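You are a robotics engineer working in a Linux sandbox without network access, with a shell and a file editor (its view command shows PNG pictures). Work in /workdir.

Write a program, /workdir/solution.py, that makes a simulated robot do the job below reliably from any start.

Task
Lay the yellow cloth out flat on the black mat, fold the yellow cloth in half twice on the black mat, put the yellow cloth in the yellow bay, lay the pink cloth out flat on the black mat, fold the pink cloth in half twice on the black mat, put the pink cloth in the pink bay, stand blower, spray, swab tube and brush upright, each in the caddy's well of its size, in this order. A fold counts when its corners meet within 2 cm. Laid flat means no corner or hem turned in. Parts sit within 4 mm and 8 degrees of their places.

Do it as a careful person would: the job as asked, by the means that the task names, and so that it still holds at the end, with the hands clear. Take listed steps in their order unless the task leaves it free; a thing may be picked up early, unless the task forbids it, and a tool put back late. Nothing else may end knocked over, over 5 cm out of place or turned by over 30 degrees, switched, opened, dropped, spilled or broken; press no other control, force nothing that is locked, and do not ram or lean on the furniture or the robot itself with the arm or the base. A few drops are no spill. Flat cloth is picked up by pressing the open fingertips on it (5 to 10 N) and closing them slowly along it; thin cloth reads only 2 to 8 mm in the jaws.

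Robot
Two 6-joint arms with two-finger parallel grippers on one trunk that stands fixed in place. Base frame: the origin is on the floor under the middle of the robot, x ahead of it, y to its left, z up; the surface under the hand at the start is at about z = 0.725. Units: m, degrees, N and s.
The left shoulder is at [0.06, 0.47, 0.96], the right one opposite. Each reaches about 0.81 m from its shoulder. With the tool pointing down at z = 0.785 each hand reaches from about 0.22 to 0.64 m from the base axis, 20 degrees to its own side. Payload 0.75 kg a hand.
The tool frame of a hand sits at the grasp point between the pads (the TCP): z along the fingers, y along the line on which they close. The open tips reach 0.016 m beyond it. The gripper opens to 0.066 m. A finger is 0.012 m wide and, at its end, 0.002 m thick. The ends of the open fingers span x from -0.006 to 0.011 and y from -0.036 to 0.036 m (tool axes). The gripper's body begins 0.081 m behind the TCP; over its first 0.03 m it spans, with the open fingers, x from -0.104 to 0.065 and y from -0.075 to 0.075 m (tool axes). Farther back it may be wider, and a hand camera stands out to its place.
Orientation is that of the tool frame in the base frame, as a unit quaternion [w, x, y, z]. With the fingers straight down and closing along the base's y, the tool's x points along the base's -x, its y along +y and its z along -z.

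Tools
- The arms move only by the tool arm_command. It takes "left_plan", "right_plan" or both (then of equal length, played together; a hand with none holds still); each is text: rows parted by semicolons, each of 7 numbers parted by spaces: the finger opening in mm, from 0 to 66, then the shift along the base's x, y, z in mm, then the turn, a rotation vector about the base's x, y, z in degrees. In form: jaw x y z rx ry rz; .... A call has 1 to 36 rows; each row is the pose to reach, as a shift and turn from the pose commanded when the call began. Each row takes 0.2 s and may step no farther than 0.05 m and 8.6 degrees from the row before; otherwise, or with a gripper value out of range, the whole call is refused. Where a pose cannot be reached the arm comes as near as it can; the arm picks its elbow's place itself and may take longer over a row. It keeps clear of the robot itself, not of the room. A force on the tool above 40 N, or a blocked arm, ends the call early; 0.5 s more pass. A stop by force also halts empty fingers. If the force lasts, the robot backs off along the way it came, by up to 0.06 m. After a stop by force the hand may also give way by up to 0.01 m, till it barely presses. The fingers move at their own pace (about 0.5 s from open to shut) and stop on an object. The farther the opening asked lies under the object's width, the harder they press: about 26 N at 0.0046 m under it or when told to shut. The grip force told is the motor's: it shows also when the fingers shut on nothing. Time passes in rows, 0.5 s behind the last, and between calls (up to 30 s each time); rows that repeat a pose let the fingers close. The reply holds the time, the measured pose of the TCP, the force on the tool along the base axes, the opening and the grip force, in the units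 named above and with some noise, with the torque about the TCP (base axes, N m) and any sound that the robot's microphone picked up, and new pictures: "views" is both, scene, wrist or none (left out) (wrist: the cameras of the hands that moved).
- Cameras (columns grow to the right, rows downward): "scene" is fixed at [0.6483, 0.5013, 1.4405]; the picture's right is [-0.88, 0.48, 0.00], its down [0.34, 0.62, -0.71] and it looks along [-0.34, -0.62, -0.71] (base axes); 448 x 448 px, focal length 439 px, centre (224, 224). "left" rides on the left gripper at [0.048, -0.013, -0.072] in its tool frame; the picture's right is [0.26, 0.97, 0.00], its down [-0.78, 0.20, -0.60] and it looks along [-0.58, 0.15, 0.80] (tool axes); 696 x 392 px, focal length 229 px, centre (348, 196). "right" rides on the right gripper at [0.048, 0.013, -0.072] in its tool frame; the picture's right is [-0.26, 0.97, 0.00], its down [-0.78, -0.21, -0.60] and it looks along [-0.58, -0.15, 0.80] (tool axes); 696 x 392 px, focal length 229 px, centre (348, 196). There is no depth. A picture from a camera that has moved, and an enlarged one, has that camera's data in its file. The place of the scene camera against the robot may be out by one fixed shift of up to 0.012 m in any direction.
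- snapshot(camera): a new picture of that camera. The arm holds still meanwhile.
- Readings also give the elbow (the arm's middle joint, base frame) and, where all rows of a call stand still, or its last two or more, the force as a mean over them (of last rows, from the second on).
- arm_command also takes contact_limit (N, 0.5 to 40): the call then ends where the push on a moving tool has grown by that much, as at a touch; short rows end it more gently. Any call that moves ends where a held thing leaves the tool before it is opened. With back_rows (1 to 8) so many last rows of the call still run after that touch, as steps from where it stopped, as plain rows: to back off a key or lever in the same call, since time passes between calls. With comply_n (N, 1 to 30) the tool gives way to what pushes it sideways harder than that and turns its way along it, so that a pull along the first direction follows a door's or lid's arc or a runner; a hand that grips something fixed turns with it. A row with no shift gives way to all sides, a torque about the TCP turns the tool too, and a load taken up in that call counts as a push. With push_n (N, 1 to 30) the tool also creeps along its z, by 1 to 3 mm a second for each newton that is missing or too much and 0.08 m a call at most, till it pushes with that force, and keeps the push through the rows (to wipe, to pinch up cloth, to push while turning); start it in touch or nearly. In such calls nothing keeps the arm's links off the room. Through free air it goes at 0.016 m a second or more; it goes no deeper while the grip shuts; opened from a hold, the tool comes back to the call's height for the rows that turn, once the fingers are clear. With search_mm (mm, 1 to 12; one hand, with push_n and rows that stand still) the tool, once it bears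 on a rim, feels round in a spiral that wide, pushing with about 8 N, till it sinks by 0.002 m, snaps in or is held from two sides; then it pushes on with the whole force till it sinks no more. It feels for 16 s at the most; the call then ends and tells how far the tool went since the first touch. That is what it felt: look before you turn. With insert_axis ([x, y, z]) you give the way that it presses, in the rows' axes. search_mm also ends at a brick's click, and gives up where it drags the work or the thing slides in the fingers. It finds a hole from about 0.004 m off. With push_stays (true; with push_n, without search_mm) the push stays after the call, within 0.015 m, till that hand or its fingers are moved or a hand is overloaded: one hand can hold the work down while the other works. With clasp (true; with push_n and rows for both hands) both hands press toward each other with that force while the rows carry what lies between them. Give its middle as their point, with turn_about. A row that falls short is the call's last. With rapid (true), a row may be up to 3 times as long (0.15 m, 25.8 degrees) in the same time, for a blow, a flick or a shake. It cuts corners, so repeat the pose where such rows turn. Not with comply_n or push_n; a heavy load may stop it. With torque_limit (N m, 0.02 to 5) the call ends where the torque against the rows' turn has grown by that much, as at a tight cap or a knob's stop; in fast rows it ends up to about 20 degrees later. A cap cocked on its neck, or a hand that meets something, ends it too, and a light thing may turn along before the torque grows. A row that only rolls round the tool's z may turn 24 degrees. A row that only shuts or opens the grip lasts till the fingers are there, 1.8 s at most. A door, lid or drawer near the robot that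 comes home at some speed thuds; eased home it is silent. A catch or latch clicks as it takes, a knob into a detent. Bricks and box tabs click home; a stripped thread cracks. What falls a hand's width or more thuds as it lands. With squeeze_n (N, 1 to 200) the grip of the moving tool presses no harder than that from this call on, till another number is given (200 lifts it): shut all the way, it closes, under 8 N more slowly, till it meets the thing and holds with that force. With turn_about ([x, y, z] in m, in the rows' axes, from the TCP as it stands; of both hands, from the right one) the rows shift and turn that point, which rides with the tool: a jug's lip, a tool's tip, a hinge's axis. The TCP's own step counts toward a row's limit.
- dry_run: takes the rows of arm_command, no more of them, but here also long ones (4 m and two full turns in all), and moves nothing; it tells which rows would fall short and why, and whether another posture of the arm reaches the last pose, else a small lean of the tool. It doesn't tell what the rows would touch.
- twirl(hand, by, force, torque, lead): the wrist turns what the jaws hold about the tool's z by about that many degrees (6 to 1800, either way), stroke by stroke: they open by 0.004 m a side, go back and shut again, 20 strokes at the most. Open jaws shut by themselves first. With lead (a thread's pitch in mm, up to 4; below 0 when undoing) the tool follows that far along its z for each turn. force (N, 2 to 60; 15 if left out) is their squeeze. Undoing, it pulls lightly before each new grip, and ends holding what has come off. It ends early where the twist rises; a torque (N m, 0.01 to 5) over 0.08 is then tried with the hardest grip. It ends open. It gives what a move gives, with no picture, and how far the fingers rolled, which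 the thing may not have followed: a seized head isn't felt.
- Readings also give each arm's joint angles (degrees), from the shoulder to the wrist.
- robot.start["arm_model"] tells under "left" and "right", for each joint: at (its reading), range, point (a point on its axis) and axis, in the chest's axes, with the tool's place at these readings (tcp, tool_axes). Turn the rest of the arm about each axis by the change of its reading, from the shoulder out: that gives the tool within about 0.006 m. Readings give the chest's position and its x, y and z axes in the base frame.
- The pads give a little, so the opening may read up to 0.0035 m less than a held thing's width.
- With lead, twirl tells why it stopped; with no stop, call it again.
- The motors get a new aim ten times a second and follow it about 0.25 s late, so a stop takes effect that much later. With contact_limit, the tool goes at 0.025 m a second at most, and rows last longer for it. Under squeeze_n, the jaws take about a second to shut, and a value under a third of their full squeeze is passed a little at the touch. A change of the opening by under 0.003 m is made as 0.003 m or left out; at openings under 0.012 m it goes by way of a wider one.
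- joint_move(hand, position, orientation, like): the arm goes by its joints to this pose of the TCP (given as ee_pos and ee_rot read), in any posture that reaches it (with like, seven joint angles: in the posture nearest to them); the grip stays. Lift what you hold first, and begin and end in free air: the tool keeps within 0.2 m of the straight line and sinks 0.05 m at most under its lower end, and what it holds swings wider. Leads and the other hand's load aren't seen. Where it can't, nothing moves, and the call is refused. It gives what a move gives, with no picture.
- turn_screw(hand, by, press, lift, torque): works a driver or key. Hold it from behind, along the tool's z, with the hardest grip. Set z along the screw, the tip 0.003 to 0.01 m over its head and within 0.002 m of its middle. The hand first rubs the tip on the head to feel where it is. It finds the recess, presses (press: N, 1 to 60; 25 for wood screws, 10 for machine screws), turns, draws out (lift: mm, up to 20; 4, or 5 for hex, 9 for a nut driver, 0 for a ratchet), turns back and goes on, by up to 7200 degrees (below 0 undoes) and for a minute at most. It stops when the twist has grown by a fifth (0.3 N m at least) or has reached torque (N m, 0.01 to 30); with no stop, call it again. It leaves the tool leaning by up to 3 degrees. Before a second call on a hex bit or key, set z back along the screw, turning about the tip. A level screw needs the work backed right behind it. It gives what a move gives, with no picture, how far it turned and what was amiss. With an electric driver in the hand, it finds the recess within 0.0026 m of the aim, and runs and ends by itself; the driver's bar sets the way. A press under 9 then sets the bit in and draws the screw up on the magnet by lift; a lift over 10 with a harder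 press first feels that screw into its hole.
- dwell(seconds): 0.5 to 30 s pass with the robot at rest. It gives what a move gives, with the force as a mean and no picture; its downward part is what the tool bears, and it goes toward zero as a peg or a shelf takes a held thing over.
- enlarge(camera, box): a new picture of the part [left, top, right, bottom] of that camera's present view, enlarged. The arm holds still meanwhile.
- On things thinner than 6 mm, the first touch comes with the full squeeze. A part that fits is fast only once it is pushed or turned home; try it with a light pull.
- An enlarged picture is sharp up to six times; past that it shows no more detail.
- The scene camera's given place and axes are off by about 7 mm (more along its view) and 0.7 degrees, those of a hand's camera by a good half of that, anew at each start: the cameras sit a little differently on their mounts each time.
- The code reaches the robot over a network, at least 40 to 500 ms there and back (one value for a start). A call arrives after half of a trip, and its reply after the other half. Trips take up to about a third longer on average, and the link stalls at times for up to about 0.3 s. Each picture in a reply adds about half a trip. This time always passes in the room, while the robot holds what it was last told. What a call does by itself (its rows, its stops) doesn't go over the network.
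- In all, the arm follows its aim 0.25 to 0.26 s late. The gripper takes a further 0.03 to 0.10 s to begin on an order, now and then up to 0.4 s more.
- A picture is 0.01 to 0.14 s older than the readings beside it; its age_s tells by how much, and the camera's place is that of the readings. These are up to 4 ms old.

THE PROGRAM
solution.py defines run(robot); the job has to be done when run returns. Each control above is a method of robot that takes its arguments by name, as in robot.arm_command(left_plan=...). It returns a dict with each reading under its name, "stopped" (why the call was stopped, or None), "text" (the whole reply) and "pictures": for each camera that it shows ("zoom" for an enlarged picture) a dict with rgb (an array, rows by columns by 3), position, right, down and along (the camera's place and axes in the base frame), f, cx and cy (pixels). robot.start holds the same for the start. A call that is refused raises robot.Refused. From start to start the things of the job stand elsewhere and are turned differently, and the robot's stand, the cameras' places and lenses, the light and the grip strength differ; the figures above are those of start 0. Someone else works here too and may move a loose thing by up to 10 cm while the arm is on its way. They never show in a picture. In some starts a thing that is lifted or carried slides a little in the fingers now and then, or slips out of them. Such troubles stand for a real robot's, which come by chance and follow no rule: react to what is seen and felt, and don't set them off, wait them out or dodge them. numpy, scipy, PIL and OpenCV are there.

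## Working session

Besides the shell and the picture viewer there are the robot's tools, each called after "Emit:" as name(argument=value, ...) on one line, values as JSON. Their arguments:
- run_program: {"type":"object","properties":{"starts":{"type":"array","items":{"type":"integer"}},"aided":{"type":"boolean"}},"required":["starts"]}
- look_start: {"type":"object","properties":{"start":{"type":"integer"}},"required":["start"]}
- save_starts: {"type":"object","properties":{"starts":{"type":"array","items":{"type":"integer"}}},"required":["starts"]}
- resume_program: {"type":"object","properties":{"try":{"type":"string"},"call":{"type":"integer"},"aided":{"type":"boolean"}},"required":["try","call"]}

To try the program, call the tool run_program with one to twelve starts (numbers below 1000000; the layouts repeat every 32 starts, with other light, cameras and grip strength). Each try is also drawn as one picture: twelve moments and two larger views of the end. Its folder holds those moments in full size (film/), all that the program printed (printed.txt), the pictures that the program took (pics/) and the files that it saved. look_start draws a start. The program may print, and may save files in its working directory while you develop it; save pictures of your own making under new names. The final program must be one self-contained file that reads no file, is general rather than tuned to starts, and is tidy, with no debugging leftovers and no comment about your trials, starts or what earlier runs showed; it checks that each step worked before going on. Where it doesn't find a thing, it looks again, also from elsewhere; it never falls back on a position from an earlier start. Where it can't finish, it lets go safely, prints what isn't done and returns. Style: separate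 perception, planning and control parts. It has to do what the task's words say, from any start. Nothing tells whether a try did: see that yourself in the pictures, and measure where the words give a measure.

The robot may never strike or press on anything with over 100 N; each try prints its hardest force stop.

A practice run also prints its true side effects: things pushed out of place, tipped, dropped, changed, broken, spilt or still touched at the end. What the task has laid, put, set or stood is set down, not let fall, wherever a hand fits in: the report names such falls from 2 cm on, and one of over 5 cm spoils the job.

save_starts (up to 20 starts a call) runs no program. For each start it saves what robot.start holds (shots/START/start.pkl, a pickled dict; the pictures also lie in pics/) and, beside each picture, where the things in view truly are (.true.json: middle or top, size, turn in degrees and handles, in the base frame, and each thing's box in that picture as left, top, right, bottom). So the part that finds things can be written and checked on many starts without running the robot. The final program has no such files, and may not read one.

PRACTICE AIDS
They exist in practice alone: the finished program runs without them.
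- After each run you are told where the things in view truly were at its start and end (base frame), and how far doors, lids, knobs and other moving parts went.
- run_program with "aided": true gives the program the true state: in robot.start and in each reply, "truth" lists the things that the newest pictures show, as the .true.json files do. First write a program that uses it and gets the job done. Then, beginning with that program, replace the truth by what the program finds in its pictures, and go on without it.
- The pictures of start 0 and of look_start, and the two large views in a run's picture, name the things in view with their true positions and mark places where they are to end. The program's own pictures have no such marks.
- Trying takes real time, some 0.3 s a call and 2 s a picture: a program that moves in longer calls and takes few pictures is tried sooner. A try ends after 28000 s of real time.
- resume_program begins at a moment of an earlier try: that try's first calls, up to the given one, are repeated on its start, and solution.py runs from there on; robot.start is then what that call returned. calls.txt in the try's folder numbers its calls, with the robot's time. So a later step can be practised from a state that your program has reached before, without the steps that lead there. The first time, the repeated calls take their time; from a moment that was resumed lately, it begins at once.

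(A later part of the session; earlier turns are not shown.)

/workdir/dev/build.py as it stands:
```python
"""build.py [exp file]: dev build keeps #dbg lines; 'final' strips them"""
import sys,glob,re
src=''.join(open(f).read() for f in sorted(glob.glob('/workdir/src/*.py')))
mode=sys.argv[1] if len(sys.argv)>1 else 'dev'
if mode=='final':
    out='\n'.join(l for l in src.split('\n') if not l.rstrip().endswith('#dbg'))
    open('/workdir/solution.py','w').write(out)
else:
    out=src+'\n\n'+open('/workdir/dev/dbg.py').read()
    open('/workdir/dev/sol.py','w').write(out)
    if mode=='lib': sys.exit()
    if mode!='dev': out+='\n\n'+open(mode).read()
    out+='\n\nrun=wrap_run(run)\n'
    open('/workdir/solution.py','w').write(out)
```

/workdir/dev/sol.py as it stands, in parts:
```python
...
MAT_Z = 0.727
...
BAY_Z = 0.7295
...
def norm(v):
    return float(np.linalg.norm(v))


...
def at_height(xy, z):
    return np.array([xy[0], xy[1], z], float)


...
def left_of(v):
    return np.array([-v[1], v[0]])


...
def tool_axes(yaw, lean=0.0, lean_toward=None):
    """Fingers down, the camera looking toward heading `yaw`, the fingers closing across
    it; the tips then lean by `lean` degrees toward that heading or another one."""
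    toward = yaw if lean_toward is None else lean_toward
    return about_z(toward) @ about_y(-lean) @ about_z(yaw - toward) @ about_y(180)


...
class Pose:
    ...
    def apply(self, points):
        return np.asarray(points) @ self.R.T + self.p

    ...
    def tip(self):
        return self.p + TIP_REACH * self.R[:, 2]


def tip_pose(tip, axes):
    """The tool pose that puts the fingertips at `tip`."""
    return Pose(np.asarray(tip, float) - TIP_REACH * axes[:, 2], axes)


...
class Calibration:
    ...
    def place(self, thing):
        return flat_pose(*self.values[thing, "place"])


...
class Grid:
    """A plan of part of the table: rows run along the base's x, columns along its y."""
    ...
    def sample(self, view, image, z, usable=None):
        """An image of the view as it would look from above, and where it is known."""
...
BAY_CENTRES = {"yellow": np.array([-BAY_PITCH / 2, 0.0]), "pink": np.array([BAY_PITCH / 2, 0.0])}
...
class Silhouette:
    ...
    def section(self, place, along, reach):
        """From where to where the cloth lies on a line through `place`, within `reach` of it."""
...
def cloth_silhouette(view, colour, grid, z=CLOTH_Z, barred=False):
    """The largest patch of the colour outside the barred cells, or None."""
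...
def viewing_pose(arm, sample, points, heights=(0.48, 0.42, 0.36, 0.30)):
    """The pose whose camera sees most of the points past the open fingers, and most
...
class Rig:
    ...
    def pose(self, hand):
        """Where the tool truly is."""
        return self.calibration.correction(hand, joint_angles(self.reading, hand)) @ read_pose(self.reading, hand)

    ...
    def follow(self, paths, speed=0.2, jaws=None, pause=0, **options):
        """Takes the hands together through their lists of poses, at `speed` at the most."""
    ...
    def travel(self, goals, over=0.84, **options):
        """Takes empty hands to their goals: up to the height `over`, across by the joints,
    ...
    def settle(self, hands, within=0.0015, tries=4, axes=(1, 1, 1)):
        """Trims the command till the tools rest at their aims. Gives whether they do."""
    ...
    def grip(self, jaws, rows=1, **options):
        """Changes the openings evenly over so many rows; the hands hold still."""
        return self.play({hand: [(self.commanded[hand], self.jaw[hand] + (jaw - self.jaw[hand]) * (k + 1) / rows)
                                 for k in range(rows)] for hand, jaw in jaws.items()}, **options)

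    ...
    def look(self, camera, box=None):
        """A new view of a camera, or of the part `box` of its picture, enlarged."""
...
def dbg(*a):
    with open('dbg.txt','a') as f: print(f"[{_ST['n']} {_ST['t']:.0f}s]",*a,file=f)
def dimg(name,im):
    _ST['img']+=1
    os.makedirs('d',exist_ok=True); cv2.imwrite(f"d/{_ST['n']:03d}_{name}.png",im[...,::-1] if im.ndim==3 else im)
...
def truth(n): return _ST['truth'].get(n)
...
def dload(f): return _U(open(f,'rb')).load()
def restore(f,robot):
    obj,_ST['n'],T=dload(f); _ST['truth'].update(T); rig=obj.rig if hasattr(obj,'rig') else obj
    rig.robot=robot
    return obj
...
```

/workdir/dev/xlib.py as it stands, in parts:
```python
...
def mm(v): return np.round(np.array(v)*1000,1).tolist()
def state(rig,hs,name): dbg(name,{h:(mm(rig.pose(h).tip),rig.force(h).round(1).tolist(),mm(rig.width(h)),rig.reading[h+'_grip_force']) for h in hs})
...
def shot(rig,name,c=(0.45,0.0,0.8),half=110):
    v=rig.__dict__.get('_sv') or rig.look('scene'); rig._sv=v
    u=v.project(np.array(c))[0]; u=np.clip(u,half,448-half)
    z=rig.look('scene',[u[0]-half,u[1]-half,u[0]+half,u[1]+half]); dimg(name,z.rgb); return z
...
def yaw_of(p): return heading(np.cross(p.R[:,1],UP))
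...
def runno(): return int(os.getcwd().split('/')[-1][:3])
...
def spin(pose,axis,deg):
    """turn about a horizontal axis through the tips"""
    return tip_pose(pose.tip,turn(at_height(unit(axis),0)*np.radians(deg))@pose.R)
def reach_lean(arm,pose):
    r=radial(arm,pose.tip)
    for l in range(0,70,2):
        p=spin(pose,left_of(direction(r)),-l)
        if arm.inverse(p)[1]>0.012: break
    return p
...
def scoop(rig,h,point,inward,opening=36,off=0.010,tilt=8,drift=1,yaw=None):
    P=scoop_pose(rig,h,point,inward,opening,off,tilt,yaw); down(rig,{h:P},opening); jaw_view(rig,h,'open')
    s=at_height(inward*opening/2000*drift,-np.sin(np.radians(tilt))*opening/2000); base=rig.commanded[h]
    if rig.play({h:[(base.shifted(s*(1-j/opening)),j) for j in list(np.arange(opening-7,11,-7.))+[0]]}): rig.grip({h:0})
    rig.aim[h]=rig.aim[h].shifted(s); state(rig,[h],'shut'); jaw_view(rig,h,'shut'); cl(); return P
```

Emit:
resume_program(try="035_start200", call=232, aided=true)

```text
start 200: the program ran to its end; ended at 407 s after 24 calls; force stops 0; side effects: none; picture: runs/039_start200/film.png
truly, at the start (base frame, m): yellow cloth middle [0.483, 0.14, 0.74], its own corners [[0.381, 0.099, 0.726], [0.451, 0.147, 0.726], [0.557, 0.076, 0.727], [0.478, 0.23, 0.727]], 29% lying open; black mat top [0.45, -0.1, 0.727], turned -90.0 degrees; yellow bay top [0.396, -0.37, 0.729], turned -90.0 degrees; pink cloth middle [0.42, 0.264, 0.741], its own corners [[0.429, 0.337, 0.726], [0.504, 0.282, 0.726], [0.403, 0.32, 0.729], [0.329, 0.294, 0.726]], 27% lying open; pink bay top [0.564, -0.37, 0.729], turned -90.0 degrees; air blower middle [0.302, -0.55, 0.777], turned -26.0 degrees; screen spray middle [0.397, -0.565, 0.777], turned 86.0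 degrees; swab tube middle [0.486, -0.576, 0.764], turned -156.0 degrees; dusting brush middle [0.591, -0.569, 0.769], turned -117.0 degrees; cleaning caddy middle [0.48, -0.395, 0.739], turned -90.0 degrees
truly, at the end (base frame, m): yellow cloth middle [0.409, -0.379, 0.74], its own corners [[0.446, -0.32, 0.733], [0.456, -0.332, 0.75], [0.452, -0.321, 0.738], [0.448, -0.317, 0.741]], 20% lying open; black mat top [0.45, -0.1, 0.727], turned -90.0 degrees; yellow bay top [0.396, -0.37, 0.729], turned -90.0 degrees; pink cloth middle [0.42, 0.263, 0.741], its own corners [[0.429, 0.337, 0.726], [0.506, 0.282, 0.726], [0.404, 0.322, 0.729], [0.329, 0.294, 0.726]], 27% lying open; pink bay top [0.564, -0.37, 0.729], turned -90.0 degrees; air blower middle [0.302, -0.55, 0.777], turned -26.0 degrees; screen spray middle [0.397, -0.565, 0.777], turned 86.0 degrees; swab tube middle [0.486, -0.576, 0.764], turned -156.0 degrees; dusting brush middle [0.591, -0.569, 0.769], turned -117.0 degrees; cleaning caddy middle [0.48, -0.395, 0.739], turned -90.0 degrees; array drive middle [0.365, 0.473, 0.783], turned -90.0 degrees; array drive middle [0.365, 0.501, 0.783], turned -90.0 degrees; array drive middle [0.365, 0.529, 0.783], turned -90.0 degrees; array drive middle [0.365, 0.557, 0.783], turned -90.0 degrees; memory module middle [0.484, 0.459, 0.748], turned -90.0 degrees; drive rack middle [0.365, 0.515, 0.74], turned -90.0 degrees
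```

```bash
cd /workdir; python3 dev/rows.py 240 'CARRY|REL|shut|laid' '.' 038 039 | cut -c1-190
```

```text
== 038_start200
[232 0s] CARRY yellow 40 0.16 0 8
[234 379s] STOP None time: 379.3
[235 380s] STOP None time: 380.4
[240 386s] shut {right: ([407.8 -11.2 734.9] [3.3 6.1 7.1] 4.4 32.5)}
[242 389s] REL up [[0.0 0.0 0.0] [19.0 -22.0 5.0] [8.0 -8.0 1.0] [7.0 -8.0 3.0]] max 29
[244 393s] REL over [[0.0 0.0 0.0] [15.0 -22.0 4.0] [8.0 -9.0 1.0] [7.0 -9.0 3.0]] max 27
[247 398s] laid {right: ([396.9 -330.0 749.7] [-1.6 -0.6 1.7] 3.6 33.1)}
[247 398s] REL laid [[0.0 0.0 0.0] [34.0 -31.0 10.0] [22.0 -20.0 -6.0] [-2.0 -7.0 10.0]] max 47
[250 402s] RECOVER right
[254 406s] REL end [[0.0 0.0 0.0] [34.0 -29.0 2.0] [24.0 -21.0 -7.0] [-5.0 -3.0 3.0]] max 47
== 039_start200
[232 0s] CARRY yellow 40 0.17 0.03 8
[236 381s] STOP None time: 381.3
[237 382s] STOP None time: 382.3
[241 386s] shut {right: ([443.4 -7.3 736.9] [3.2 6.9 6.0] 3.8 33.4)}
[243 390s] REL up [[0.0 0.0 0.0] [6.0 -15.0 14.0] [7.0 0.0 12.0] [-7.0 7.0 3.0]] max 28
[245 394s] REL over [[0.0 0.0 0.0] [5.0 -16.0 13.0] [7.0 -1.0 12.0] [-7.0 7.0 4.0]] max 27
[248 399s] laid {right: ([427.7 -330.5 748.0] [-3.5 -1.3 1.0] 3.8 33.3)}
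[248 399s] REL laid [[0.0 0.0 0.0] [6.0 -13.0 16.0] [7.0 1.0 12.0] [-7.0 7.0 1.0]] max 28
[251 403s] RECOVER right
[255 407s] REL end [[0.0 0.0 0.0] [10.0 -12.0 17.0] [6.0 -1.0 5.0] [2.0 3.0 8.0]] max 23
```

View /workdir/view/a.png

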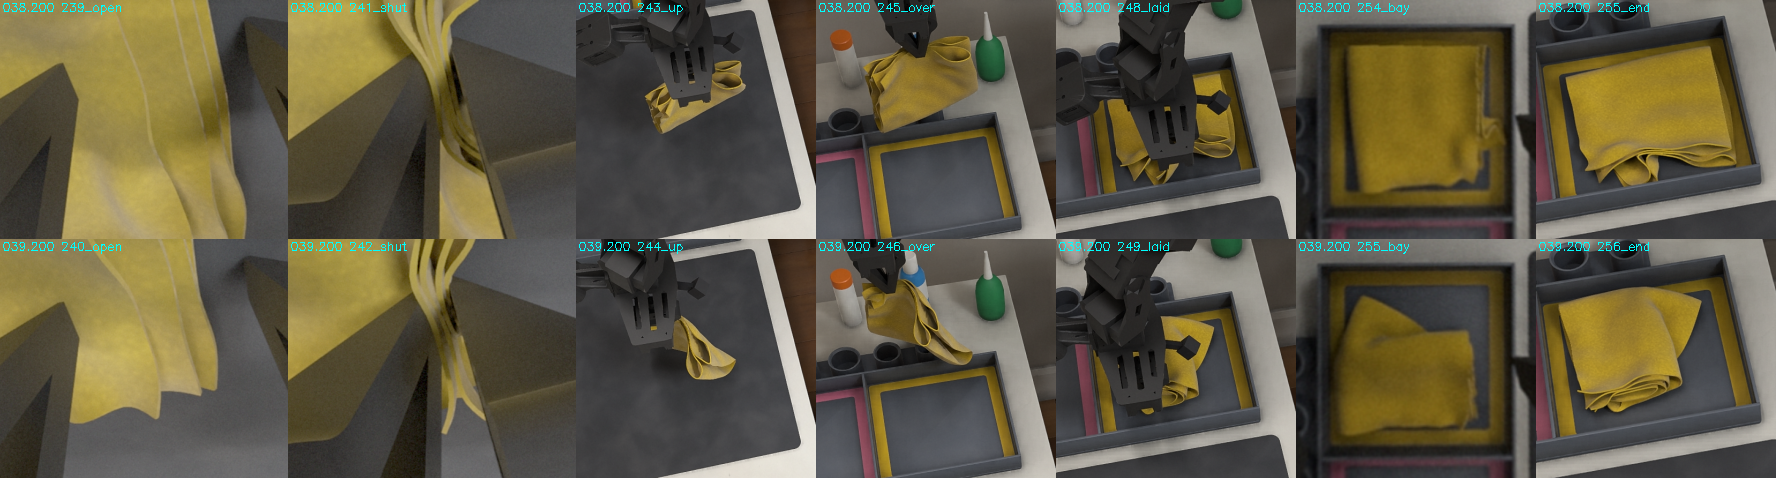

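```bash
cd /workdir; cat > dev/x21.py <<'EOF'
exec(open('/workdir/dev/xlib.py').read())
def rel(c): c=np.array(c); return mm(c-c[0])[1:], 'max %.0f'%(1000*max(norm(a-b) for a in c for b in c)), mm(c[0])
def carry(rig,colour,opening,high,roll,tilt,stroke):
    h='right'; dbg('CARRY',colour,opening,high,roll,tilt,stroke)
    z,g,T=dload('/workdir/runs/035_start200/d/231_fold2.pkl'); z.calibration=rig.calibration; S=cloth_silhouette(z,'yellow',g); u=np.array([0,1.])
    a,b=S.section(S.centre,u,0.1)
    P=scoop(rig,h,S.centre+a*u,u,opening,0.008,tilt); yaw=yaw_of(P); a=rig.pose(h).tip[:2]
    bay=rig.calibration.place('caddy').apply(at_height(BAY_CENTRES[colour],0))[:2]; X=bay[0]
    def go(W,**k): return rig.follow({h:[reach_lean(rig.kinematics[h],spin(tip_pose([x,y,z],tool_axes(yaw)),left_of(u),-l)) for x,y,z,l in W]},**k)
    def st(n): dbg(n,*rel(truth('yellow cloth')['own_corners']),truth('yellow cloth')['top_z'])
    st('REL shut')
    go([[a[0],a[1]-0.02,MAT_Z+0.02,(tilt+roll)/2],[X,bay[1]+0.14,MAT_Z+high-0.01,roll]],speed=0.08,pause=1); rig.settle([h],0.003,2); st('REL up'); shot(rig,'up',(0.42,-0.2,0.76),55)
    go([[X,bay[1]+0.11,MAT_Z+high,roll],[X,bay[1]+0.03,MAT_Z+high,roll]],speed=0.08); st('REL wall'); shot(rig,'wall',at_height(bay+[0,0.05],0.76),45)
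    e=bay[1]-0.061+0.014
    go([[X,e+0.008,MAT_Z+high-0.006,min(roll,15)]],speed=0.08,pause=1); st('REL past')
    go([[X,e,BAY_Z+0.02,min(roll,15)]],speed=0.05,pause=1); rig.settle([h],0.003,2); state(rig,[h],'laid'); st('REL laid')
    rig.grip({h:22},1); go([[X,e-0.015,BAY_Z+0.024,8],[X,e-0.03,BAY_Z+0.035,4],[X,e-0.03,BAY_Z+0.07,0]],speed=0.06); st('REL free'); shot(rig,'free',at_height(bay,0.74),35)
    Q=lambda y,z: tip_pose([X+0.015,y,z],tool_axes(90,10))
    rig.follow({h:Q(bay[1]-0.055,BAY_Z+0.05)},jaws={h:60},pause=1); rig.follow({h:Q(bay[1]-0.055,BAY_Z+0.03)},pause=1,speed=0.05); rig.settle([h],0.001,3)
    rig.follow({h:Q(bay[1]-0.055,BAY_Z+stroke)},pause=1,speed=0.05); state(rig,[h],'stroke')
    rig.follow({h:[Q(bay[1]+0.045,BAY_Z+stroke)]},speed=0.06); state(rig,[h],'stroked'); rig.follow({h:Q(bay[1]+0.05,BAY_Z+0.06)},speed=0.1)
    pts=np.array([at_height(bay+0.09*np.array([a,b]),MAT_Z) for a in (-1,0,1) for b in (-1,0,1)])
    rig.travel({h:viewing_pose(rig.kinematics[h],rig.samples[h],pts,(0.3,))},jaws={h:66},pause=2,over=0.9); v=rig.look(h); g=Grid(bay-0.11,bay+0.11,0.0007); dimg('bay',g.sample(v,v.rgb,0.735)[0]); st('REL end')
    shot(rig,'end',at_height(bay,0.74),35)
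def run(robot):
    rig=restore('/workdir/runs/035_start200/ck/232.pkl',robot)
    carry(rig,*[('yellow',44,0.05,8,8,0.008),('yellow',32,0.05,8,8,0.005),('yellow',34,0.05,30,30,0.008)][(runno()-40)%3])
EOF
python3 dev/build.py dev/x21.py
```

```text
(no output)
```

Emit:
resume_program(try="035_start200", call=232, aided=true)

```text
start 200: the program ran to its end; ended at 418 s after 32 calls; force stops 0; side effects: none; picture: runs/040_start200/film.png
truly, at the start (base frame, m): yellow cloth middle [0.483, 0.14, 0.74], its own corners [[0.381, 0.099, 0.726], [0.451, 0.147, 0.726], [0.557, 0.076, 0.727], [0.478, 0.23, 0.727]], 29% lying open; black mat top [0.45, -0.1, 0.727], turned -90.0 degrees; yellow bay top [0.396, -0.37, 0.729], turned -90.0 degrees; pink cloth middle [0.42, 0.264, 0.741], its own corners [[0.429, 0.337, 0.726], [0.504, 0.282, 0.726], [0.403, 0.32, 0.729], [0.329, 0.294, 0.726]], 27% lying open; pink bay top [0.564, -0.37, 0.729], turned -90.0 degrees; air blower middle [0.302, -0.55, 0.777], turned -26.0 degrees; screen spray middle [0.397, -0.565, 0.777], turned 86.0 degrees; swab tube middle [0.486, -0.576, 0.764], turned -156.0 degrees; dusting brush middle [0.591, -0.569, 0.769], turned -117.0 degrees; cleaning caddy middle [0.48, -0.395, 0.739], turned -90.0 degrees
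truly, at the end (base frame, m): yellow cloth middle [0.393, -0.351, 0.735], its own corners [[0.45, -0.294, 0.73], [0.438, -0.288, 0.738], [0.446, -0.292, 0.737], [0.441, -0.288, 0.738]], 24% lying open; black mat top [0.45, -0.1, 0.727], turned -90.0 degrees; yellow bay top [0.396, -0.37, 0.729], turned -90.0 degrees; pink cloth middle [0.42, 0.263, 0.741], its own corners [[0.429, 0.337, 0.726], [0.506, 0.282, 0.726], [0.404, 0.322, 0.729], [0.329, 0.294, 0.726]], 27% lying open; pink bay top [0.564, -0.37, 0.729], turned -90.0 degrees; air blower middle [0.302, -0.55, 0.777], turned -26.0 degrees; screen spray middle [0.397, -0.565, 0.777], turned 86.0 degrees; swab tube middle [0.486, -0.576, 0.764], turned -156.0 degrees; dusting brush middle [0.591, -0.569, 0.769], turned -117.0 degrees; cleaning caddy middle [0.48, -0.395, 0.739], turned -90.0 degrees; array drive middle [0.365, 0.473, 0.783], turned -90.0 degrees; array drive middle [0.365, 0.501, 0.783], turned -90.0 degrees; array drive middle [0.365, 0.529, 0.783], turned -90.0 degrees; array drive middle [0.365, 0.557, 0.783], turned -90.0 degrees; memory module middle [0.484, 0.459, 0.748], turned -90.0 degrees; drive rack middle [0.365, 0.515, 0.74], turned -90.0 degrees
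```

Emit:
resume_program(try="035_start200", call=232, aided=true)

```text
start 200: the program ran to its end; ended at 417 s after 32 calls; force stops 0; side effects: none; picture: runs/041_start200/film.png
truly, at the start (base frame, m): yellow cloth middle [0.483, 0.14, 0.74], its own corners [[0.381, 0.099, 0.726], [0.451, 0.147, 0.726], [0.557, 0.076, 0.727], [0.478, 0.23, 0.727]], 29% lying open; black mat top [0.45, -0.1, 0.727], turned -90.0 degrees; yellow bay top [0.396, -0.37, 0.729], turned -90.0 degrees; pink cloth middle [0.42, 0.264, 0.741], its own corners [[0.429, 0.337, 0.726], [0.504, 0.282, 0.726], [0.403, 0.32, 0.729], [0.329, 0.294, 0.726]], 27% lying open; pink bay top [0.564, -0.37, 0.729], turned -90.0 degrees; air blower middle [0.302, -0.55, 0.777], turned -26.0 degrees; screen spray middle [0.397, -0.565, 0.777], turned 86.0 degrees; swab tube middle [0.486, -0.576, 0.764], turned -156.0 degrees; dusting brush middle [0.591, -0.569, 0.769], turned -117.0 degrees; cleaning caddy middle [0.48, -0.395, 0.739], turned -90.0 degrees
truly, at the end (base frame, m): yellow cloth middle [0.38, -0.348, 0.739], its own corners [[0.428, -0.29, 0.73], [0.422, -0.292, 0.755], [0.422, -0.288, 0.741], [0.423, -0.288, 0.738]], 22% lying open; black mat top [0.45, -0.1, 0.727], turned -90.0 degrees; yellow bay top [0.396, -0.37, 0.729], turned -90.0 degrees; pink cloth middle [0.42, 0.263, 0.741], its own corners [[0.429, 0.337, 0.726], [0.506, 0.282, 0.726], [0.404, 0.322, 0.729], [0.329, 0.294, 0.726]], 27% lying open; pink bay top [0.564, -0.37, 0.729], turned -90.0 degrees; air blower middle [0.302, -0.55, 0.777], turned -26.0 degrees; screen spray middle [0.397, -0.565, 0.777], turned 86.0 degrees; swab tube middle [0.486, -0.576, 0.764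], turned -156.0 degrees; dusting brush middle [0.591, -0.569, 0.769], turned -117.0 degrees; cleaning caddy middle [0.48, -0.395, 0.739], turned -90.0 degrees; array drive middle [0.365, 0.473, 0.783], turned -90.0 degrees; array drive middle [0.365, 0.501, 0.783], turned -90.0 degrees; array drive middle [0.365, 0.529, 0.783], turned -90.0 degrees; array drive middle [0.365, 0.557, 0.783], turned -90.0 degrees; memory module middle [0.484, 0.459, 0.748], turned -90.0 degrees; drive rack middle [0.365, 0.515, 0.74], turned -90.0 degrees
```

Emit:
resume_program(try="035_start200", call=232, aided=true)

```text
start 200: the program ran to its end; ended at 419 s after 33 calls; force stops 0; side effects: none; picture: runs/042_start200/film.png
truly, at the start (base frame, m): yellow cloth middle [0.483, 0.14, 0.74], its own corners [[0.381, 0.099, 0.726], [0.451, 0.147, 0.726], [0.557, 0.076, 0.727], [0.478, 0.23, 0.727]], 29% lying open; black mat top [0.45, -0.1, 0.727], turned -90.0 degrees; yellow bay top [0.396, -0.37, 0.729], turned -90.0 degrees; pink cloth middle [0.42, 0.264, 0.741], its own corners [[0.429, 0.337, 0.726], [0.504, 0.282, 0.726], [0.403, 0.32, 0.729], [0.329, 0.294, 0.726]], 27% lying open; pink bay top [0.564, -0.37, 0.729], turned -90.0 degrees; air blower middle [0.302, -0.55, 0.777], turned -26.0 degrees; screen spray middle [0.397, -0.565, 0.777], turned 86.0 degrees; swab tube middle [0.486, -0.576, 0.764], turned -156.0 degrees; dusting brush middle [0.591, -0.569, 0.769], turned -117.0 degrees; cleaning caddy middle [0.48, -0.395, 0.739], turned -90.0 degrees
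truly, at the end (base frame, m): yellow cloth middle [0.389, -0.358, 0.735], its own corners [[0.445, -0.297, 0.733], [0.432, -0.293, 0.745], [0.432, -0.289, 0.736], [0.438, -0.291, 0.74]], 25% lying open; black mat top [0.45, -0.1, 0.727], turned -90.0 degrees; yellow bay top [0.396, -0.37, 0.729], turned -90.0 degrees; pink cloth middle [0.42, 0.263, 0.741], its own corners [[0.429, 0.337, 0.726], [0.506, 0.282, 0.726], [0.404, 0.322, 0.729], [0.329, 0.294, 0.726]], 27% lying open; pink bay top [0.564, -0.37, 0.729], turned -90.0 degrees; air blower middle [0.302, -0.55, 0.777], turned -26.0 degrees; screen spray middle [0.397, -0.565, 0.777], turned 86.0 degrees; swab tube middle [0.486, -0.576, 0.764], turned -156.0 degrees; dusting brush middle [0.591, -0.569, 0.769], turned -117.0 degrees; cleaning caddy middle [0.48, -0.395, 0.739], turned -90.0 degrees; array drive middle [0.365, 0.473, 0.783], turned -90.0 degrees; array drive middle [0.365, 0.501, 0.783], turned -90.0 degrees; array drive middle [0.365, 0.529, 0.783], turned -90.0 degrees; array drive middle [0.365, 0.557, 0.783], turned -90.0 degrees; memory module middle [0.484, 0.459, 0.748], turned -90.0 degrees; drive rack middle [0.365, 0.515, 0.74], turned -90.0 degrees
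```

```bash
cd /workdir; python3 dev/rows.py 240 'CARRY|REL|shut|stroke' '.' 040 041 042 | cut -c1-190
```

```text
== 040_start200
[232 0s] CARRY yellow 44 0.05 8 8 0.008
[241 388s] shut {right: ([425.5 -86.2 732.4] [-3.1 -5.7 7.1] 8.0 20.5)}
[242 388s] REL shut [[2.0 -15.0 13.0] [1.0 -3.0 2.0] [-2.0 1.0 3.0]] max 20 [473.0 15.0 732.0] 0.749
[244 392s] REL up [[0.0 -29.0 9.0] [0.0 -13.0 -1.0] [-5.0 -2.0 7.0]] max 30 [458.0 -127.0 735.0] 0.781
[246 394s] REL wall [[4.0 -26.0 22.0] [1.0 -15.0 4.0] [-5.0 0.0 8.0]] max 34 [449.0 -227.0 731.0] 0.792
[248 396s] REL past [[5.0 -33.0 5.0] [1.0 -16.0 -4.0] [-5.0 -5.0 8.0]] max 34 [450.0 -298.0 740.0] 0.788
[250 398s] REL laid [[4.0 -35.0 6.0] [1.0 -17.0 -4.0] [-5.0 -5.0 8.0]] max 36 [450.0 -298.0 740.0] 0.764
[252 401s] REL free [[4.0 -35.0 7.0] [1.0 -17.0 -3.0] [-5.0 -5.0 9.0]] max 36 [450.0 -298.0 739.0] 0.754
[259 410s] stroke {right: ([413.0 -424.0 739.5] [-0.9 0.5 1.6] 60.0 0.1)}
[260 413s] stroked {right: ([411.4 -326.5 737.4] [-2.6 -1.2 1.6] 60.0 0.0)}
[263 417s] REL end [[-12.0 6.0 8.0] [-4.0 2.0 7.0] [-9.0 6.0 8.0]] max 16 [450.0 -294.0 730.0] 0.751
== 041_start200
[232 0s] CARRY yellow 32 0.05 8 8 0.005
[241 387s] shut {right: ([425.1 -98.7 732.8] [-1.7 -4.4 8.8] 4.2 14.9)}
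[242 387s] REL shut [[0.0 -17.0 11.0] [0.0 -5.0 1.0] [-3.0 1.0 4.0]] max 20 [470.0 8.0 734.0] 0.762
[244 390s] REL up [[0.0 -25.0 11.0] [0.0 -6.0 4.0] [-4.0 -1.0 6.0]] max 27 [435.0 -116.0 733.0] 0.785
[246 393s] REL wall [[1.0 -21.0 17.0] [1.0 -4.0 3.0] [-2.0 1.0 4.0]] max 27 [422.0 -219.0 730.0] 0.798
[248 395s] REL past [[-1.0 -24.0 8.0] [-4.0 -2.0 8.0] [-6.0 -1.0 8.0]] max 25 [429.0 -293.0 737.0] 0.791
[250 397s] REL laid [[-1.0 -26.0 8.0] [-3.0 -4.0 8.0] [-5.0 -2.0 8.0]] max 27 [429.0 -293.0 737.0] 0.766
[252 400s] REL free [[0.0 -25.0 7.0] [-3.0 -3.0 8.0] [-5.0 -1.0 8.0]] max 26 [429.0 -293.0 737.0] 0.753
[259 409s] stroke {right: ([413.4 -423.0 737.4] [0.5 -0.1 2.1] 60.0 0.1)}
[260 412s] stroked {right: ([411.6 -326.1 736.0] [-1.7 -1.3 1.9] 60.0 0.0)}
[263 416s] REL end [[-6.0 -2.0 25.0] [-6.0 2.0 11.0] [-5.0 2.0 8.0]] max 26 [428.0 -290.0 730.0] 0.765
== 042_start200
[232 0s] CARRY yellow 34 0.05 30 30 0.008
[241 388s] shut {right: ([424.8 -93.1 736.2] [0.0 -1.5 4.6] 3.6 33.2)}
[242 388s] REL shut [[-2.0 -15.0 11.0] [-1.0 -6.0 2.0] [-4.0 -1.0 6.0]] max 19 [469.0 14.0 734.0] 0.752
[245 393s] REL up [[-7.0 -24.0 11.0] [-6.0 -13.0 0.0] [-6.0 -3.0 9.0]] max 27 [452.0 -126.0 735.0] 0.778
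[247 395s] REL wall [[-6.0 -18.0 19.0] [-5.0 -14.0 4.0] [-5.0 0.0 9.0]] max 27 [447.0 -225.0 731.0] 0.792
[249 397s] REL past [[-9.0 -21.0 9.0] [-7.0 -13.0 -1.0] [-8.0 -3.0 10.0]] max 25 [446.0 -299.0 738.0] 0.786
[251 399s] REL laid [[-9.0 -22.0 8.0] [-7.0 -13.0 -2.0] [-8.0 -3.0 9.0]] max 25 [446.0 -301.0 739.0] 0.763
[253 402s] REL free [[-9.0 -23.0 8.0] [-7.0 -14.0 -2.0] [-8.0 -3.0 9.0]] max 26 [446.0 -300.0 739.0] 0.75
[260 411s] stroke {right: ([415.4 -423.7 741.6] [-0.5 0.5 3.5] 60.4 0.3)}
[261 413s] stroked {right: ([412.3 -326.3 738.1] [-1.8 -1.0 0.7] 60.2 0.0)}
[264 418s] REL end [[-13.0 4.0 12.0] [-13.0 8.0 3.0] [-7.0 6.0 7.0]] max 18 [445.0 -297.0 733.0] 0.762
```

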